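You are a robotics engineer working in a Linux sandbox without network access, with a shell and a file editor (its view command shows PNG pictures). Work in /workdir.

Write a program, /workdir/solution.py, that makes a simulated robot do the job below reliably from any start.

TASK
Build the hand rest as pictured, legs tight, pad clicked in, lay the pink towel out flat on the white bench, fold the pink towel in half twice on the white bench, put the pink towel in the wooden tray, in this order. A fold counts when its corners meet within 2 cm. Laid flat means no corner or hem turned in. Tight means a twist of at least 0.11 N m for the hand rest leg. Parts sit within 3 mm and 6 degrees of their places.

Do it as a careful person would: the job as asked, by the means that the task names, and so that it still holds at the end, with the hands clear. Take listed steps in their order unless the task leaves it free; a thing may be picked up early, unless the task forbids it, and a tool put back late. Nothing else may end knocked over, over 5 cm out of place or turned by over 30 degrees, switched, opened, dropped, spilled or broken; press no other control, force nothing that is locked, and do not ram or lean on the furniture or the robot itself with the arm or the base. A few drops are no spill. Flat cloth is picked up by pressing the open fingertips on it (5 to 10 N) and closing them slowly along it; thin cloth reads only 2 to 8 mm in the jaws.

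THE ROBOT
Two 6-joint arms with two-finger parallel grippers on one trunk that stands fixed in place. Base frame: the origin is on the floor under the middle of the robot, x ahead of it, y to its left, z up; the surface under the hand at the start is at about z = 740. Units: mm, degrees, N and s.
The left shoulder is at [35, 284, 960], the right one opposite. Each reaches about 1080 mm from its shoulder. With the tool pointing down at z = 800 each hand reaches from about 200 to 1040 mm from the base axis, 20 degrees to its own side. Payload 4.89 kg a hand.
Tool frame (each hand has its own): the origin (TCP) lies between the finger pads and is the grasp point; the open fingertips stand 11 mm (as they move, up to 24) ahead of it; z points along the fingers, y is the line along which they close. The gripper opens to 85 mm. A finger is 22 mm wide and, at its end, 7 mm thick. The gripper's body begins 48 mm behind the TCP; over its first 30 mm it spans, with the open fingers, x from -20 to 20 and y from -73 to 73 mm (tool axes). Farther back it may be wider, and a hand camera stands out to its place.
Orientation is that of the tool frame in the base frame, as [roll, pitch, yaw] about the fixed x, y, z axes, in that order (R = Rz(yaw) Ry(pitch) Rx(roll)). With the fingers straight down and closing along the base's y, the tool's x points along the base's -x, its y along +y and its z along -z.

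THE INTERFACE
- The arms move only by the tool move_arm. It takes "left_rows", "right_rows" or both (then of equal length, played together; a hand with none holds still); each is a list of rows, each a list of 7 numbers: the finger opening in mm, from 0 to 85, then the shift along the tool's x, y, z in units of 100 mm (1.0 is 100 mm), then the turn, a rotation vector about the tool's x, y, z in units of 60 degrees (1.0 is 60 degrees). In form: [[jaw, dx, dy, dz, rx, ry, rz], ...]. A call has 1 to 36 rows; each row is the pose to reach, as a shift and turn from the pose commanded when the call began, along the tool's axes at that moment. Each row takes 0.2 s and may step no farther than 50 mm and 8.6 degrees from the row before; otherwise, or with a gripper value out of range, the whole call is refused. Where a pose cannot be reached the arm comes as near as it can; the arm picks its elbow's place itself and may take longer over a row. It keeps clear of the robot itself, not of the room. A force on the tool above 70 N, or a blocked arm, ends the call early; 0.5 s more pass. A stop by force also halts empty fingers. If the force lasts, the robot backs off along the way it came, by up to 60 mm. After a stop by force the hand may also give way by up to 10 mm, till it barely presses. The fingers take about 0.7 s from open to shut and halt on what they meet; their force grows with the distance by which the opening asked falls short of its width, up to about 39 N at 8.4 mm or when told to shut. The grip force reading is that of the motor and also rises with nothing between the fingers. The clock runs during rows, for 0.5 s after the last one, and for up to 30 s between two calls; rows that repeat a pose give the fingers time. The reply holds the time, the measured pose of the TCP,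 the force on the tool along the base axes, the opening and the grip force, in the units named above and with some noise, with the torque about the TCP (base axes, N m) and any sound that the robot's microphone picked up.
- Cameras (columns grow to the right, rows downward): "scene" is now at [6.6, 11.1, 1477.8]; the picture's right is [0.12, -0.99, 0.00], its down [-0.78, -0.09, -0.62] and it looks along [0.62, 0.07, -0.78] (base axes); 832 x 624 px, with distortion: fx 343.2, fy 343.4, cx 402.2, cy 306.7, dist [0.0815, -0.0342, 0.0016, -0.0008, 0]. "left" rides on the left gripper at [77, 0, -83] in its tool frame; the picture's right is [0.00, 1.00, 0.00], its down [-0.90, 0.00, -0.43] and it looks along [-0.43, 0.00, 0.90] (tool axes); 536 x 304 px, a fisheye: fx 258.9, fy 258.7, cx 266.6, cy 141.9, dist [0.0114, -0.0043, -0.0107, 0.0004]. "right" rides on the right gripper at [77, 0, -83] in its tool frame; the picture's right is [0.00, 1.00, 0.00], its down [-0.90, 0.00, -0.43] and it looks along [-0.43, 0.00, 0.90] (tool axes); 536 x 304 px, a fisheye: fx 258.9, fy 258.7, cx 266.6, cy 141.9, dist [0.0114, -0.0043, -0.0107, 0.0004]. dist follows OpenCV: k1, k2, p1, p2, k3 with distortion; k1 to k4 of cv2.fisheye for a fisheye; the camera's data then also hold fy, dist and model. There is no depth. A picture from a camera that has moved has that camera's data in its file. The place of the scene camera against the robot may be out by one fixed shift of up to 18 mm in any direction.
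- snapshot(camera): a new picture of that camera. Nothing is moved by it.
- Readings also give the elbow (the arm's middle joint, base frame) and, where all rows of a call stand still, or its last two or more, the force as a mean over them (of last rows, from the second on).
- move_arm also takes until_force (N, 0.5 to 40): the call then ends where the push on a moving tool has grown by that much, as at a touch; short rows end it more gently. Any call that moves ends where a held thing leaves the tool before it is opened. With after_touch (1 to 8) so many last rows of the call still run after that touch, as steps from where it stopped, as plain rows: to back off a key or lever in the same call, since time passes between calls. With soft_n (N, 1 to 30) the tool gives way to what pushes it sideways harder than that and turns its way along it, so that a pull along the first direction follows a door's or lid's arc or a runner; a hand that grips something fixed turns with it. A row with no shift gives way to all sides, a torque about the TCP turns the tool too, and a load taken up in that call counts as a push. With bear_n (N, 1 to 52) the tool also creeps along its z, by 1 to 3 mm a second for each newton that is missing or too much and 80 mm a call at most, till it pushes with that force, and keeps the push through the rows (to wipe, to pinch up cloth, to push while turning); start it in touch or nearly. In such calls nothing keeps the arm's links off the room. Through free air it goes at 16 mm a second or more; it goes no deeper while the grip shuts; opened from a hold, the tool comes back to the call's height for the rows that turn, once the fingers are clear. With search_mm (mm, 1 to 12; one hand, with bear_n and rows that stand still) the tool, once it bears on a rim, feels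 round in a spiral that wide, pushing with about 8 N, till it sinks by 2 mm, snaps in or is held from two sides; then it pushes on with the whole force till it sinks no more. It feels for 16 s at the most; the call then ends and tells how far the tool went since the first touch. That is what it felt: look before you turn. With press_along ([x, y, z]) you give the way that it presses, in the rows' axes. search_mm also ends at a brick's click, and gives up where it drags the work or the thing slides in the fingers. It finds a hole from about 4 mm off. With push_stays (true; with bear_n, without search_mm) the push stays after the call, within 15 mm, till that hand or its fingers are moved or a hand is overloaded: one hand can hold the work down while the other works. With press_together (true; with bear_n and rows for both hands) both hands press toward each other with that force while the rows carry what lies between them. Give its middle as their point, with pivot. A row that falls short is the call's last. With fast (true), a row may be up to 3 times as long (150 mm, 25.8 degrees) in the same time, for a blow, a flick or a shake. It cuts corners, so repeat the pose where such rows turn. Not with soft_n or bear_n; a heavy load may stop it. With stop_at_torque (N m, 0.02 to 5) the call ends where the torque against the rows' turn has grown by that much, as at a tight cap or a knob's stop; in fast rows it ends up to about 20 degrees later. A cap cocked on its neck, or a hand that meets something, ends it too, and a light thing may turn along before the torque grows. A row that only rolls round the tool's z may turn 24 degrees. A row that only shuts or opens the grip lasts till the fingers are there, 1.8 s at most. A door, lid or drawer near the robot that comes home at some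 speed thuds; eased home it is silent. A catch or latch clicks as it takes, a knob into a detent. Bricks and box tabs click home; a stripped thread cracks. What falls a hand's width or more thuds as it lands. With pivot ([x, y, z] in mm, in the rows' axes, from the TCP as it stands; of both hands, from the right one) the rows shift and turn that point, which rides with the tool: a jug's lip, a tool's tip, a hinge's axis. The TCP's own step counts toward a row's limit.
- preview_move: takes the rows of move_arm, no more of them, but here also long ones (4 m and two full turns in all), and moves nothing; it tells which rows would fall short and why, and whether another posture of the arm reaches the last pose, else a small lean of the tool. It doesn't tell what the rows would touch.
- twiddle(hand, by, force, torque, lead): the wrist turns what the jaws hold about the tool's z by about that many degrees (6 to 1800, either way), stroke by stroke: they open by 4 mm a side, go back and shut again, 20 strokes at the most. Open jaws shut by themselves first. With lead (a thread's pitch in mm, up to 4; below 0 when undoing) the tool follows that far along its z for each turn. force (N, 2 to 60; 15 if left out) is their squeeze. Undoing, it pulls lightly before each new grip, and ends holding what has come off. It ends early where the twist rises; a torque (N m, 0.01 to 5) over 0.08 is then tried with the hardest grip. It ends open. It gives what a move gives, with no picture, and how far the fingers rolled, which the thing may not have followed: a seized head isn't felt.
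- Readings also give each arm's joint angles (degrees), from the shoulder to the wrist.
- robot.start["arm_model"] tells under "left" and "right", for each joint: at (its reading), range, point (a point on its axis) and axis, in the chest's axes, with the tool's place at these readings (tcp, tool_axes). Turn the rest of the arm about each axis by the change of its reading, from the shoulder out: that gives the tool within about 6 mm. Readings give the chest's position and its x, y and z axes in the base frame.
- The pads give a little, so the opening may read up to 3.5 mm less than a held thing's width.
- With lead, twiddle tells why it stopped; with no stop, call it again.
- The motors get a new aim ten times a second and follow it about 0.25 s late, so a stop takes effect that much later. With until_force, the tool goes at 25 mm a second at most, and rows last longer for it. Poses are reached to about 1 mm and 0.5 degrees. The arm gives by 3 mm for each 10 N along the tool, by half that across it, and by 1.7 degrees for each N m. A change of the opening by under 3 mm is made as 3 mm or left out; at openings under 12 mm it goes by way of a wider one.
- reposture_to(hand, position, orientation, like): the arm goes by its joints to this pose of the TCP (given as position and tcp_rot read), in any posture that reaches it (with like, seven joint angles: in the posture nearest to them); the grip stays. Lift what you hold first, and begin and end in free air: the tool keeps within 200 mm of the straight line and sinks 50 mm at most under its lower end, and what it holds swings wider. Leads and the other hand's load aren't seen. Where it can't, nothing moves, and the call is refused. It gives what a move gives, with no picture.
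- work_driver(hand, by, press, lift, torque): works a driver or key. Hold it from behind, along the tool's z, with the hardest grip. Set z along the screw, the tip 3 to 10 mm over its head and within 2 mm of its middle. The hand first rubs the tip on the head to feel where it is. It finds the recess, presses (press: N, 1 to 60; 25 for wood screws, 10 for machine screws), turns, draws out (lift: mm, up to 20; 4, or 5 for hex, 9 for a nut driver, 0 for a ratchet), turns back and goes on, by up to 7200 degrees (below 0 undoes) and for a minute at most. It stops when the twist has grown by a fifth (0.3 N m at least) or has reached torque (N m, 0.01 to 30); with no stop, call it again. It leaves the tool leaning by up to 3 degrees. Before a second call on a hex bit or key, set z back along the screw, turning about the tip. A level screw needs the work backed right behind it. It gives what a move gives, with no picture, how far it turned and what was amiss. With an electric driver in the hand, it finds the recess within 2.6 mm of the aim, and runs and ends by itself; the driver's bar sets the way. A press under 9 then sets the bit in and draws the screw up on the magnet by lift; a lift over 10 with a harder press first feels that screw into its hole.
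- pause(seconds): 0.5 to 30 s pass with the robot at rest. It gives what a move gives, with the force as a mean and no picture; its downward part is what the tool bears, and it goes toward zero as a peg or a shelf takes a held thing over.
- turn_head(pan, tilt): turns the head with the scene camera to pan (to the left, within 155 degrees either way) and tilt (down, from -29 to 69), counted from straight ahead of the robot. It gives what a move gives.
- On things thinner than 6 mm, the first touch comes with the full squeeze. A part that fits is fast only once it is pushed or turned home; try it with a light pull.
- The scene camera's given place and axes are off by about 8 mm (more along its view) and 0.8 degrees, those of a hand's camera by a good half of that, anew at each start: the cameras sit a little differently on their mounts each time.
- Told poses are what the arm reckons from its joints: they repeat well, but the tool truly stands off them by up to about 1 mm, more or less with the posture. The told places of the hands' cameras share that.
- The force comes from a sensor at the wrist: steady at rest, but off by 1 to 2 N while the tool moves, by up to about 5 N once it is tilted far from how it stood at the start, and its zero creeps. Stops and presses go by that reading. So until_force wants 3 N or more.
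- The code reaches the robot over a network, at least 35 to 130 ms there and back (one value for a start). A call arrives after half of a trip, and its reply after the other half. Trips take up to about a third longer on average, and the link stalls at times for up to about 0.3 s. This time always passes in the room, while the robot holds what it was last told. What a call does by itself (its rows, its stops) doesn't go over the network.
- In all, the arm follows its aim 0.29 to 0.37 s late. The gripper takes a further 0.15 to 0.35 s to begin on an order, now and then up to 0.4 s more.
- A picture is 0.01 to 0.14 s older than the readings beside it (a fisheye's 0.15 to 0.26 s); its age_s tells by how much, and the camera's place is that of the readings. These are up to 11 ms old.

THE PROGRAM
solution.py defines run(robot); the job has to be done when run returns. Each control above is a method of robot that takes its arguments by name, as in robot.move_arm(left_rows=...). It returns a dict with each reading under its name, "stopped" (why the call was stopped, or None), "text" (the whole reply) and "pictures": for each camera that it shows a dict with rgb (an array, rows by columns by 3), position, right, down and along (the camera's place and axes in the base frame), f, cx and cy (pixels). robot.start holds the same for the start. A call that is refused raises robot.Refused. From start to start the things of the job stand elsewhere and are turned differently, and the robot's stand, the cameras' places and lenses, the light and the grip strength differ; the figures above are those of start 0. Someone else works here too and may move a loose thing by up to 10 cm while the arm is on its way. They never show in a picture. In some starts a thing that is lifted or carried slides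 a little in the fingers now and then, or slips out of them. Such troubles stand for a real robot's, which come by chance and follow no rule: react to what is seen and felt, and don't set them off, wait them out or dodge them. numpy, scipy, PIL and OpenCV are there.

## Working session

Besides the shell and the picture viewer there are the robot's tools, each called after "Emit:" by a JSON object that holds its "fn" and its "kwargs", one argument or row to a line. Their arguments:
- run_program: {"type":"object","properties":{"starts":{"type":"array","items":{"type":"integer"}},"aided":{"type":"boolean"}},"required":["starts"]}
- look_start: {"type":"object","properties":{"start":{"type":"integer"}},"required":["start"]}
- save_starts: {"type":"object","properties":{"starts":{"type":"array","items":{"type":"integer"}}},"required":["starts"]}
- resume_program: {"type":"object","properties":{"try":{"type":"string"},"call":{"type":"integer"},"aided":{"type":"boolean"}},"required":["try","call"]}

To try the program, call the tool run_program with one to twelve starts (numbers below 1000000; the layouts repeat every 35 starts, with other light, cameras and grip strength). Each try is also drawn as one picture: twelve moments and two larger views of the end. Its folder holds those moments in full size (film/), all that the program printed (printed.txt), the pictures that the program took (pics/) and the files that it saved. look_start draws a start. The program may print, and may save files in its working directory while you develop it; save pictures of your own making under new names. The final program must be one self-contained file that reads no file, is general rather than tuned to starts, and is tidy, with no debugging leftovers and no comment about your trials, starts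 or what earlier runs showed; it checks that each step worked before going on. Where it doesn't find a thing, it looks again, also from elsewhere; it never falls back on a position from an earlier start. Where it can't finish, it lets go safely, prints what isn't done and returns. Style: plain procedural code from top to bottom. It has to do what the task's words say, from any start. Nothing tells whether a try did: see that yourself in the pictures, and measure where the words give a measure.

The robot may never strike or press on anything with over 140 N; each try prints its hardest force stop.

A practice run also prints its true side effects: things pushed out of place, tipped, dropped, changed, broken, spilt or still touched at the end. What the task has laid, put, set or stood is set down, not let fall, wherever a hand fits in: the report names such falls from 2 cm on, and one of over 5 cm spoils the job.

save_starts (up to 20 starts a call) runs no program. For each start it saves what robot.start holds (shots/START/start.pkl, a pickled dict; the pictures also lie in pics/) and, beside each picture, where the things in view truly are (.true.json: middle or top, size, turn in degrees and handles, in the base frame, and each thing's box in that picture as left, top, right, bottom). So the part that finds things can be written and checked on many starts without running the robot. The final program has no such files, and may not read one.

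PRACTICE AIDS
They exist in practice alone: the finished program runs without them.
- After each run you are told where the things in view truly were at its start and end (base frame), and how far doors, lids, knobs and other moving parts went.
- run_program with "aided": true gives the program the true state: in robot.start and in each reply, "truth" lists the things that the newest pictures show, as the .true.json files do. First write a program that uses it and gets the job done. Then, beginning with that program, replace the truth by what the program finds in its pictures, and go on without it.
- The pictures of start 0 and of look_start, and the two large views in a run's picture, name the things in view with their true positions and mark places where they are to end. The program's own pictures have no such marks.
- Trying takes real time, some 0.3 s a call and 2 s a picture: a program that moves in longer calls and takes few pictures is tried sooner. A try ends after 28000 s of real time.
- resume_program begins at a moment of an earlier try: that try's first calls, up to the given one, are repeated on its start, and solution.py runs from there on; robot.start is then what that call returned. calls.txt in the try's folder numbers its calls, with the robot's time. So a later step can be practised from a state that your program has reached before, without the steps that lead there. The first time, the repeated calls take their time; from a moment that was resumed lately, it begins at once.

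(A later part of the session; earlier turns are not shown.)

View /workdir/w/m.png

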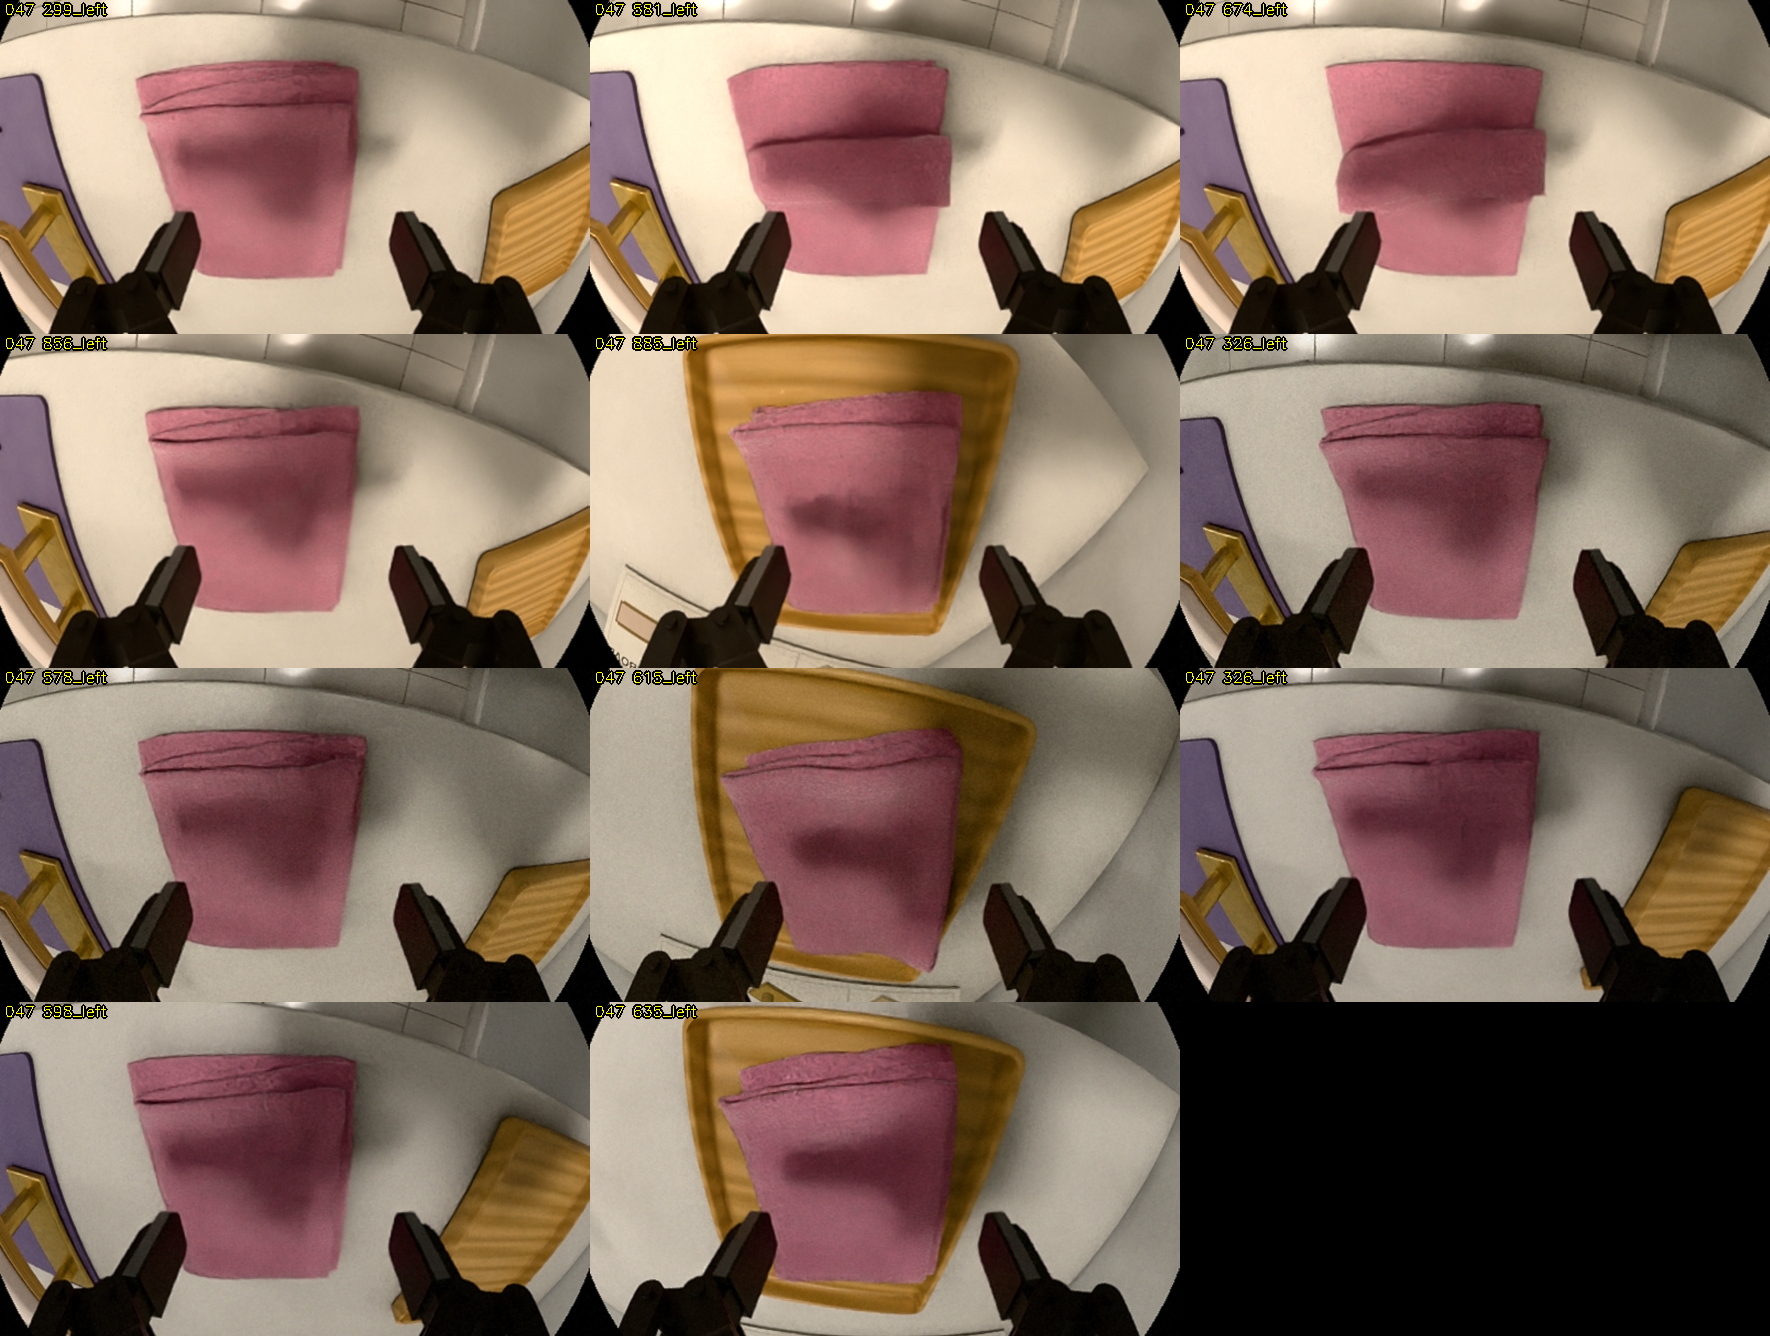

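```bash
cd /workdir; cmp solution.py dev/solution_047.py && echo same; wc -l solution.py; ls; ls tries 2>/dev/null | tail -20
```

```text
same
1103 solution.py
dev
pics
runs
shots
solution.py
src
src_v1
src_v2
start0
w
```

```bash
cd /workdir; sed -n 1,560p solution.py
```

```text
import math

import cv2
import numpy as np
from scipy.optimize import least_squares
from scipy.spatial.transform import Rotation

STEPS = ('build the hand rest', 'lay the towel flat', 'fold the towel twice', 'put the towel in the tray')
HANDS = ('left', 'right')
BENCH_Z = 740.0
BOARD_Z = 746.0
TRAY_Z = 746.0
BOARD = (340, 270)
BASE = (190, 66)
DECK = (210, 58)
PAD = (197, 50)
LEG = (24, 24)
TRAY = (270, 200)
TOWEL = (381, 279)
DOUBLED = (384, 144)
QUARTERED = (191, 137)
STUD_OFFSET = 65
LEG_TORQUE = 0.18
RIGHT_SHOULDER = (35, -284)
CAMERA_IN_TOOL = np.array([77.0, 0.0, -83.0])
MOUNT_SPREAD = np.array([2.5, 2.5, 4, 0.25, 0.25, 0.25, 0.1, 0.1, 0.2])
HAND_BALLS = np.array([[0, 22, 10, 12], [0, -22, 10, 12], [0, 45, -50, 27], [0, -45, -50, 27],
                       [77, 0, -83, 23], [0, 0, -100, 45], [0, 0, -200, 55]])
FINGERS_DOWN = np.diag([-1.0, 1.0, -1.0])

state = {}


def first_found(attempts, trouble):
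    """The result of the first attempt that gives one. Attempts are made only as they are needed."""
    for result in attempts:
        if result is not None:
            return result
    raise RuntimeError(trouble)


# ---------------------------------------------------------------- geometry

def unit(v):
    return np.asarray(v, float) / np.linalg.norm(v)


def way(degrees):
    return np.array([math.cos(math.radians(degrees)), math.sin(math.radians(degrees))])


def bearing(v):
    return math.degrees(math.atan2(v[1], v[0]))


def wrap(degrees, period=360):
    return (degrees + period / 2) % period - period / 2


def distance(a, b):
    return math.hypot(a[0] - b[0], a[1] - b[1])


def beside(place, along, across=0.0):
    """A point counted from a place [x, y, yaw], along it and to its left."""
    return place[:2] + along * way(place[2]) + across * way(place[2] + 90)


def pose(xy, z, yaw=0.0, pitch=0.0, roll=0.0):
    """A pose of the TCP. At zero angles the fingers point down and the camera looks ahead.

    Pitch leans the fingers the way the camera looks, roll leans them to its left.
    """
    return np.array([xy[0], xy[1], z, yaw, pitch, roll], float)


def tool_axes(p):
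    return Rotation.from_euler('ZYX', [p[3], -p[4], p[5]], degrees=True).as_matrix() @ FINGERS_DOWN


def shifted(p, by):
    return p + np.r_[by, np.zeros(6 - len(by))]


def tips_at(p, opening=0):
    """The pose that brings the middle of the fingertips, not the TCP, to p."""
    lead = math.sqrt(57 ** 2 - (opening / 2 - 5.5) ** 2) - 32.6
    return shifted(p, -lead * tool_axes(p)[:, 2])


# ---------------------------------------------------------------- motion

def reading(hand, name):
    return np.array(state['reply'][f'{hand}_{name}'], float)


def measured(hand):
    axes = Rotation.from_euler('xyz', reading(hand, 'tcp_rot'), degrees=True).as_matrix()
    yaw, nod, roll = Rotation.from_matrix(axes @ FINGERS_DOWN).as_euler('ZYX', degrees=True)
    return np.r_[reading(hand, 'position'), yaw, -nod, roll]


def aim(hand):
    return state['aim'][hand].copy()


def take_reply(reply, goals):
    """Keeps track of the commanded poses, which rows count from. A loaded arm lags behind its own."""
    state['reply'] = reply
    for hand, goal in goals.items():
        now, force = measured(hand), reading(hand, 'wrist_force')
        if np.linalg.norm(force) > 4:
            along = tool_axes(now)[:, 2]
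            now = shifted(now, -0.15 * (force + along * (force @ along)))
        miss = now - goal
        miss[3] = wrap(miss[3])
        arrived = np.linalg.norm(miss[:3]) < 1.5 and np.linalg.norm(miss[3:]) < 1
        state['aim'][hand] = goal + miss * (0.25 if arrived else 1)
    return reply


def row(start, goal, opening):
    back = tool_axes(start).T
    turn = Rotation.from_matrix(back @ tool_axes(goal)).as_rotvec(degrees=True)
    return np.r_[opening, back @ (goal - start)[:3] / 100, turn / 60].tolist()


def can_reach(goals):
    rows = {f'{hand}_rows': [row(aim(hand), p, 40) for p in np.linspace(aim(hand), goal, 5)[1:]]
            for hand, goal in goals.items()}
    return 'fall short' not in state['robot'].preview_move(**rows)['text']


def play(tracks, **options):
    """Runs {hand: [(pose, opening), ...]} row by row; it ends early if a call is stopped."""
    for first in range(0, len(next(iter(tracks.values()))), 36):
        rows, goals = {}, {}
        for hand, track in tracks.items():
            start, part = aim(hand), track[first:first + 36]
            if np.linalg.norm(part[0][0][:3] - start[:3]) > 49 or np.linalg.norm(part[0][0][3:] - start[3:]) > 8.5:
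                return state['reply']
            rows[f'{hand}_rows'] = [row(start, p, opening) for p, opening in part]
            goals[hand], state['opening'][hand] = part[-1]
        if take_reply(state['robot'].move_arm(**rows, **options), goals)['stopped']:
            break
    return state['reply']


def move(paths, opening=None, step=40, hold=0, **options):
    """Takes the hands together through {hand: [pose, ...]}; tells whether they got to the end."""
    tracks = {hand: [] for hand in paths}
    last = {hand: aim(hand) for hand in paths}
    for goals in zip(*paths.values()):
        legs = {hand: goal - last[hand] for hand, goal in zip(paths, goals)}
        count = 1 + int(max(max(np.linalg.norm(leg[:3]) / step, np.linalg.norm(leg[3:]) / 7) for leg in legs.values()))
        for hand, leg in legs.items():
            jaw = state['opening'][hand] if opening is None else opening
            tracks[hand] += [(last[hand] + leg * (i + 1) / count, jaw) for i in range(count)]
            last[hand] = last[hand] + leg
    reply = play({hand: track + track[-1:] * hold for hand, track in tracks.items()}, **options)
    return not reply['stopped'] and all(np.linalg.norm((aim(hand) - last[hand])[:3]) < 6 for hand in paths)


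def fingers(hands, openings, **options):
    return play({hand: [(aim(hand), opening) for opening in openings] for hand in hands}, **options)


def travel(goals, opening=None, clear=905, hold=0):
    """Goes to {hand: pose} by way of a height that clears everything on the work surface."""
    paths = {}
    for hand, goal in goals.items():
        up, over = aim(hand), goal.copy()
        up[2], over[2] = max(up[2], clear), max(over[2], clear)
        paths[hand] = [up, over, goal]
    return move(paths, opening, hold=hold)


def withdraw(goals):
    """Takes empty hands out of the way. An arm that cannot rise where it is first draws in a little."""
    for _ in range(3):
        if not goals or travel(goals, 85):
            return
        for hand, goal in goals.items():
            move({hand: [0.85 * aim(hand) + 0.15 * goal]}, step=15)
    raise RuntimeError('an arm cannot get clear')


def park(*hands):
    withdraw({hand: pose((340, 470 if hand == 'left' else -600), 1080) for hand in hands})


def begin(robot):
    state.update(robot=robot, reply=robot.pause(seconds=0.5), cast={}, done=0)
    state['aim'] = {hand: measured(hand) for hand in HANDS}
    state['opening'] = {hand: 85 for hand in HANDS}
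    state['mount'] = {camera: np.zeros(len(MOUNT_SPREAD)) for camera in (*HANDS, 'scene')}


# ---------------------------------------------------------------- pictures

def develop(camera, raw):
    """A picture with its colours scaled so that the bench is white, and the fingers blanked out.

    A close picture that shows too little of the bench keeps the colour cast of the one before.
    """
    rgb = raw['rgb'].astype(np.float32)
    pixels = rgb[::4, ::4].reshape(-1, 3)
    white = np.median(pixels[np.argsort(pixels.min(1))[-len(pixels) // 4:]], axis=0)
    if raw['position'][2] > 1100 or abs(white / white[1] - state['cast'][camera]).max() < 0.05:
        state['cast'][camera] = white / white[1]
    rgb /= white[1] * state['cast'][camera]
    if camera in HANDS:
        v, u = np.mgrid[:rgb.shape[0], :rgb.shape[1]]
        aside, below = abs(u - raw['cx']) - 0.78 * state['opening'][camera], v - raw['cy']
        rgb[(aside > 0) & (below > 22 + 0.5 * np.maximum(aside - 54, 0)) | (below > 130)] = np.nan
    return dict(raw, camera=camera, rgb=rgb, position=np.array(raw['position'], float),
                axes=np.array([raw['right'], raw['down'], raw['along']], float))


def photo(camera):
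    return develop(camera, state['robot'].snapshot(camera=camera)['pictures'][camera])


def glance(pan):
    state['robot'].turn_head(pan=pan, tilt=55)
    return photo('scene')


def look(hand, at, height, yaw=0.0, slant=0.0):
    """A picture of a place on the bench from that height, clear of the fingers."""
    eye = pose(at[:2] - way(yaw) * height * math.tan(math.radians(slant)), BOARD_Z + height, yaw, slant - 14.5)
    travel({hand: shifted(eye, -tool_axes(eye) @ CAMERA_IN_TOOL)}, 85 if state['opening'][hand] else 0, hold=2)
    return photo(hand)


def project(picture, points, mount=None):
    mount = state['mount'][picture['camera']] if mount is None else mount
    twist, sag = Rotation.from_rotvec([mount[3:6], [*mount[6:8], 0]], degrees=True).as_matrix()
    q = ((points - picture['position']) @ (sag @ picture['axes'].T) - mount[:3]) @ twist
    k = picture['dist']
    off_axis = np.hypot(q[..., 0], q[..., 1]) + 1e-9
    angle = np.arctan2(off_axis, q[..., 2])
    if picture['model'] == 'fisheye':
        scale = angle * np.polyval([k[3], k[2], k[1], k[0], 1], np.minimum(angle, 1.3) ** 2) / off_axis
        x, y = q[..., 0] * scale, q[..., 1] * scale
    else:
        r = np.tan(np.minimum(angle, 1.03))
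        x, y = q[..., 0] * r / off_axis, q[..., 1] * r / off_axis
        scale = np.polyval([k[4], k[1], k[0], 1], r ** 2) + 2 * (k[2] * y + k[3] * x)
        x, y = x * scale + k[3] * r ** 2, y * scale + k[2] * r ** 2
    return np.stack([picture['f'] * x + picture['cx'], picture['fy'] * y + picture['cy']], -1)


def colours_at(picture, pixels):
    return cv2.remap(picture['rgb'], pixels.astype(np.float32), None, cv2.INTER_LINEAR, borderValue=(np.nan,) * 3)


def grid(middle, half, cell):
    x, y = (np.arange(m - h, m + h, cell) for m, h in zip(middle, half))
    return np.stack(np.meshgrid(x, y, indexing='ij'), -1)


def top_view(picture, places, z):
    """The colours that a picture shows at a grid of places at height z; NaN where it shows nothing."""
    return colours_at(picture, project(picture, np.dstack([places, np.full(places.shape[:2], z)])))


def seen_as(test, pictures, places, z):
    return np.any([test(top_view(picture, places, z)) for picture in pictures], 0)


def tints(rgb):
    return np.log((rgb[..., 0] + 0.03) / (rgb[..., 1] + 0.03)), np.log((rgb[..., 2] + 0.03) / (rgb[..., 1] + 0.03))


def is_pink(rgb):
    red, blue = tints(rgb)
    return (red > 0.15) & (blue > 0.15 * red) & (blue < 0.8 * red) & (rgb[..., 0] > 0.15)


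def is_purple(rgb):
    red, blue = tints(rgb)
    return (blue > 0.08) & (blue > 0.8 * red) & (red > -0.03) & (rgb[..., 2] - rgb[..., 1] > 0.05)


def is_yellow(rgb):
    red, blue = tints(rgb)
    return (red - blue > 0.25) & (blue < -0.1) & (rgb[..., 0] > 0.15)


def is_pad(rgb):
    red, blue = tints(cv2.GaussianBlur(rgb, (3, 3), 0))
    return (red > 0.028) & (red < 0.15) & (red - blue > 0.02) & (blue > -0.14) & (rgb[..., 1] > 0.4)


def darkness(rgb):
    return -rgb[..., 1]


def yellowness(rgb):
    return rgb[..., 0] - rgb[..., 2]


def blush(rgb):
    return 5 * (rgb[..., 0] - 0.7 * rgb[..., 1] - 0.3 * rgb[..., 2]) + 0.4 * np.minimum(rgb[..., 1], 0.6)


# ---------------------------------------------------------------- rigid things

def block(size, low, high, rounding=0.0):
    """Points on the rims of an upright block with rounded corners."""
    rim = [np.sign(way(a)) * (np.array(size) / 2 - rounding) + rounding * way(a) for a in np.arange(7.5, 360, 15)]
    return np.unique([[*point, z] for point in rim for z in (low, high)], axis=0)


def placed(points, place):
    """Points of a thing in the base frame. A place is [x, y, yaw], or [x, y, yaw, pitch, roll, rise]."""
    x, y, *turn, rise = np.r_[place, np.zeros(6 - len(place))]
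    return Rotation.from_euler('ZYX', turn, degrees=True).apply(points - [0, 0, 760]) + [x, y, 760 + rise]


def outline(picture, shape, place, shade, reach):
    """Looks for a convex shape's outline within reach (pixels) of where it is expected.

    Gives points of the shape, the pixels where its shade falls off, the outward directions there,
    and the share of the outline that was found.
    """
    corners = project(picture, placed(shape, place))
    hull = cv2.convexHull(corners.astype(np.float32), returnPoints=False).ravel()
    points = np.vstack([np.linspace(shape[i], shape[j], 1 + int(distance(corners[i], corners[j]) / 1.5), endpoint=False)
                        for i, j in zip(hull, np.roll(hull, -1))])
    pixels = project(picture, placed(points, place))
    tangent = np.roll(pixels, -1, 0) - np.roll(pixels, 1, 0)
    normals = tangent[:, ::-1] * [1, -1] / (np.linalg.norm(tangent, axis=1)[:, None] + 1e-9)
    steps = np.arange(-reach - 3, reach + 3.1, 0.25)
    profiles = shade(colours_at(picture, pixels[:, None] + steps[:, None] * normals[:, None]))
    seen = np.isfinite(profiles).all(1)
    fall = -np.gradient(cv2.GaussianBlur(np.nan_to_num(profiles) * seen[:, None], (0, 0), 4, sigmaY=1.2), 0.25, axis=1)
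    best = 12 + np.argmax(fall[:, 12:-12], axis=1)
    good = seen & (fall[np.arange(len(best)), best] > 0.02) & (abs(steps[best]) < reach - 0.3)
    return points[good], (pixels + steps[best][:, None] * normals)[good], normals[good], good.mean()


def misses(picture, found, place, mount=None):
    points, pixels, normals, _ = found
    return ((project(picture, placed(points, place), mount) - pixels) * normals).sum(1)


def fit(pictures, shape, place, shade, reaches=(8, 4, 2.5)):
    """Refines a thing's place by its outline; also gives the share of the outline that agrees."""
    guess = place = np.array(place, float)
    for reach in reaches:
        found = [outline(picture, shape, place, shade, reach) for picture in pictures]

        def errors(v):
            return np.concatenate([misses(p, f, v[:-1]) - v[-1] for p, f in zip(pictures, found)]
                                  + [(v[:-1] - guess) / [30, 30, 30, 5, 5, 2][:len(guess)], v[-1:]])

        result = least_squares(errors, np.r_[place, 0], loss='cauchy', f_scale=reach / 5)
        place = result.x[:-1]
    close = abs(result.fun[:-len(result.x)] + result.x[-1]) < 1.8
    return place, close.sum() / max(len(close), 1) * np.mean([f[3] for f in found])


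def match_block(mask, places, size):
    """The place where a rectangle best covers the mask with none of it round about, and its score."""
    cell = places[1, 0, 0] - places[0, 0, 0]
    half = (math.hypot(*size) // (2 * cell) + 7) * cell
    offsets = grid((0, 0), (half, half), cell)[1:, 1:]
    best = (-1, None)
    for yaw in range(-90, 90, 3):
        outside = outside_block(offsets, np.array([0, 0, yaw]), size)
        body, rim = outside < 0, (outside > 1) & (outside < 10)
        score = cv2.filter2D(mask.astype(np.float32), -1, body / body.sum() - 0.5 * rim / rim.sum(),
                             borderType=cv2.BORDER_CONSTANT)
        if score.max() > best[0]:
            best = (score.max(), np.r_[places.reshape(-1, 2)[score.argmax()], yaw])
    return best[::-1]


def outside_block(points, place, size):
    """How far points lie outside a rectangle (below 0: inside)."""
    offsets = np.asarray(points)[..., :2] - place[:2]
    return np.maximum(abs(offsets @ way(place[2])) - size[0] / 2, abs(offsets @ way(place[2] + 90)) - size[1] / 2)


def spot_board(pictures):
    places = grid((560, -150), (450, 600), 5)
    purple = cv2.medianBlur(seen_as(is_purple, pictures, places, BOARD_Z).astype(np.uint8), 3)
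    place, score = match_block(cv2.morphologyEx(purple, cv2.MORPH_CLOSE, np.ones((25, 25))), places, BOARD)
    return place if score > 0.5 else None


def calibrate(pictures, board):
    """Works out how a camera really sits on its mount, and the board's place, from the board's outline."""
    shape = block(BOARD, BENCH_Z + 1, BOARD_Z - 1, 12)
    apparent = [fit([picture], shape, board, darkness, (16, 8, 4))[0] for picture in pictures]
    values = np.r_[board, np.zeros(len(MOUNT_SPREAD))]
    for reach in (7, 4, 2.5):
        found = [outline(picture, shape, place, darkness, reach) for picture, place in zip(pictures, apparent)]

        def errors(v):
            edges = np.concatenate([misses(p, f, v[:3], v[3:]) - v[-1] for p, f in zip(pictures, found)])
            return np.r_[np.arctan(edges * 4 / reach), v[3:] / MOUNT_SPREAD]

        result = least_squares(errors, values)
        values = result.x
        state['mount'][pictures[0]['camera']] = values[3:]
        apparent = [values[:3]] * len(pictures)
    return values[:3], np.mean(abs(result.fun) < 0.8) * np.mean([f[3] for f in found])


def survey():
    """Finds the work board and sets each hand's camera true on it."""
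    park(*HANDS)
    rough = first_found((spot_board([glance(pan)]) for pan in (-15, -45, 20)), 'the work board is not in sight')
    sightings = (spot_board([look('right', rough, 460, yaw) for yaw in (0, side)]) for side in (-90, 90))
    state['board'] = first_found(sightings, 'the work board is not in sight')
    views = {'right': [((0, 0), 450, -90), ((-130, 30), 240, 0), ((40, 90), 220, 90), ((0, 0), 450, 90)],
             'left': [((0, 0), 400, -90, 25), ((-130, 160), 280, 0), ((0, 110), 300, 90)]}
    for hand in ('right', 'left'):
        park(*(other for other in HANDS if other != hand))
        results = (calibrate([look(hand, state['board'][:2] + at, height + higher, *angles)
                              for at, height, *angles in views[hand]], state['board']) for higher in (0, 25))
        state['board'] = first_found((board for board, quality in results if quality > 0.42),
                                     f'the {hand} camera cannot make out the work board')
    park('left')


# ---------------------------------------------------------------- the hand rest

def overviews():
    """Pairs of pictures of the work board and what lies round it. What glares in one shows in the other."""
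    for yaw, offsets in ((0, ((-70, 90), (60, -110))), (-90, ((-60, 110), (40, -110))), (90, ((60, 70), (-70, -150)))):
        yield [look('right', state['board'][:2] + offset, 440, yaw) for offset in offsets]


def close_looks(place, height, along=0):
    """Two pictures of a long part from opposite sides, so that the camera's errors cancel."""
    return [look('right', beside(place, side * along), height, np.clip(place[2] + side * 90, -105, 140), 5)
            for side in (1, -1)]


def find_plate(name, size, low, high):
    """The place of the base or the deck."""
    places = grid(state['board'], (300, 250), 3)
    for pictures in overviews():
        mask = seen_as(is_yellow, pictures, places, high)
        place, score = match_block(mask, places, DECK)
        if size == BASE:
            place, score = match_block(mask & (outside_block(places, place, DECK) > 6), places, BASE)
        if score > 0.6:
            place, quality = fit(close_looks(place, high - BOARD_Z + 220), block(size, low, high), place, yellowness)
            if quality > 0.6:
                return place
    raise RuntimeError(f'the {name} is not in sight')


def find_pad():
    """The pad's place with its tilt, since it may hang over the edge of the board."""
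    places = grid(state['board'], (330, 330), 3)
    for pictures in overviews():
        place, score = match_block(seen_as(is_pad, pictures, places, 772), places, PAD)
        if score > 0.5:
            close = close_looks(place, 280, 70)
            place, quality = fit(close, block(PAD, 748, 776, 7), np.r_[place, 0, 0, 0], blush, (12, 6, 4, 2.5))
            if quality > 0.4:
                return place
    raise RuntimeError('the pad is not in sight')


def spot_legs(pictures):
    """Rough places of the legs: small patches that are brass from the foot to the top."""
    places, score, legs = grid(state['board'], (300, 250), 2), 0, []
    for picture in pictures:
        _, labels, stats, _ = cv2.connectedComponentsWithStats(is_yellow(picture['rgb']).astype(np.uint8))
        brass = dict(picture, rgb=(stats[:, cv2.CC_STAT_AREA] < 1500)[labels].astype(np.float32))
        levels = [cv2.blur(np.nan_to_num(top_view(brass, places, z)), (11, 11)) for z in (750, 778, 805)]
        score = np.maximum(score, np.mean(levels, 0))
    while score.max() > 0.7:
        legs.append(places.reshape(-1, 2)[score.argmax()])
        score[np.linalg.norm(places - legs[-1], axis=2) < 28] = 0
    return legs


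def find_leg(base):
    """A grip on the loose leg nearest to the base: upright if it can be, with the fingers clear of the other leg."""
    angles = [(yaw, pitch) for pitch in (0, -20, -35) for yaw in (0, 40, -40, 90)]
    for pictures in overviews():
        legs = [leg for leg in spot_legs(pictures) if outside_block(leg, base, BASE) > 0]
        for leg in sorted(legs, key=lambda leg: outside_block(leg, base, BASE)):
            for side in (90, 0):
                close = look('right', leg, 230, side, 20)
                place, quality = fit([close], block(LEG, 746, 806, 12), np.r_[leg, 0], yellowness)
                for yaw, pitch in angles if quality > 0.5 else ():
                    room = [outside_block(other, np.r_[leg, yaw], (22, 100)) for other in legs if other is not leg]
                    stages = (pose(leg - 45 * way(yaw), 845, yaw, pitch), pose(leg, 790, yaw, pitch))
                    if min(room, default=99) > 18 and all(can_reach({'right': stage}) for stage in stages):
                        return pose(place, 800, yaw, pitch)
    raise RuntimeError('no loose leg is in sight and in reach')


def holds(width):
    return abs(reading('right', 'width') - width) < 4


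def let_go(width):
    fingers(['right'], [width + 6, width + 20, width + 20])
    move({'right': [shifted(aim('right'), [0, 0, 60])]}, step=20)


def part_unmoved(grip, size):
    """Whether a last look shows the part, and no bare board, where the part was found."""
    picture, places = photo('right'), grid(grip, (110, 110), 2)
    inside = outside_block(places, grip[[0, 1, 3]], size) < -5
    rgb = np.vstack([top_view(picture, places, z) for z in (BOARD_Z + 4, grip[2] - 6)])
    seen = np.vstack([inside, inside]) & (rgb[..., 1] > 0.15)
    there = is_yellow(rgb) | is_pad(rgb) | (rgb[..., 1] > 1.03)
    return is_purple(rgb)[seen].sum() <= 0.07 * seen.sum() and there[seen].sum() >= 0.4 * seen.sum()


def grasp(grip, size):
    """Takes hold of a part from above; tells whether it is in the fingers."""
    travel({'right': shifted(grip, [*-45 * way(grip[3]), 55])}, 85, hold=2)
    if not part_unmoved(grip, size):
        return False
    move({'right': [shifted(grip, [0, 0, 45])]}, size[1] + 20, step=15)
    if move({'right': [grip]}, step=5, until_force=6):
        fingers(['right'], [size[1] + 12, size[1] + 4, 0])
        if holds(size[1]):
            return True
    let_go(size[1])
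    return False


def touch_down(goal, width, hover):
    """Carries the part over the goal and lowers it till it touches; gives its height over the goal."""
    travel({'right': shifted(goal, [0, 0, hover])}, clear=goal[2] + hover)
    if holds(width):
        move({'right': [shifted(goal, [0, 0, -12])]}, step=3, until_force=4)
    return measured('right')[2] - goal[2] if holds(width) else -math.inf


def feel_for_seat(goal, probe, width):
    """Lowers the part to its seat. A touch beside the seat first tells how far it has slid in the fingers."""
    slide = touch_down(probe, width, 42)
    if slide < -9:
        return False
    goal = shifted(goal, [0, 0, slide])
    if touch_down(goal, width, 14) > 2:
        fingers(['right'], [0] * 3, bear_n=9, search_mm=5)
        move({'right': [np.r_[measured('right')[:3], goal[3:]]]})
    return holds(width) and abs(measured('right')[2] - goal[2]) < 2.5


def seat(grip, goal, probe, size):
    """Takes a part to its seat and keeps hold of it there. A part that won't sit is put back."""
    width = size[1]
    if not grasp(grip, size):
        return False
```

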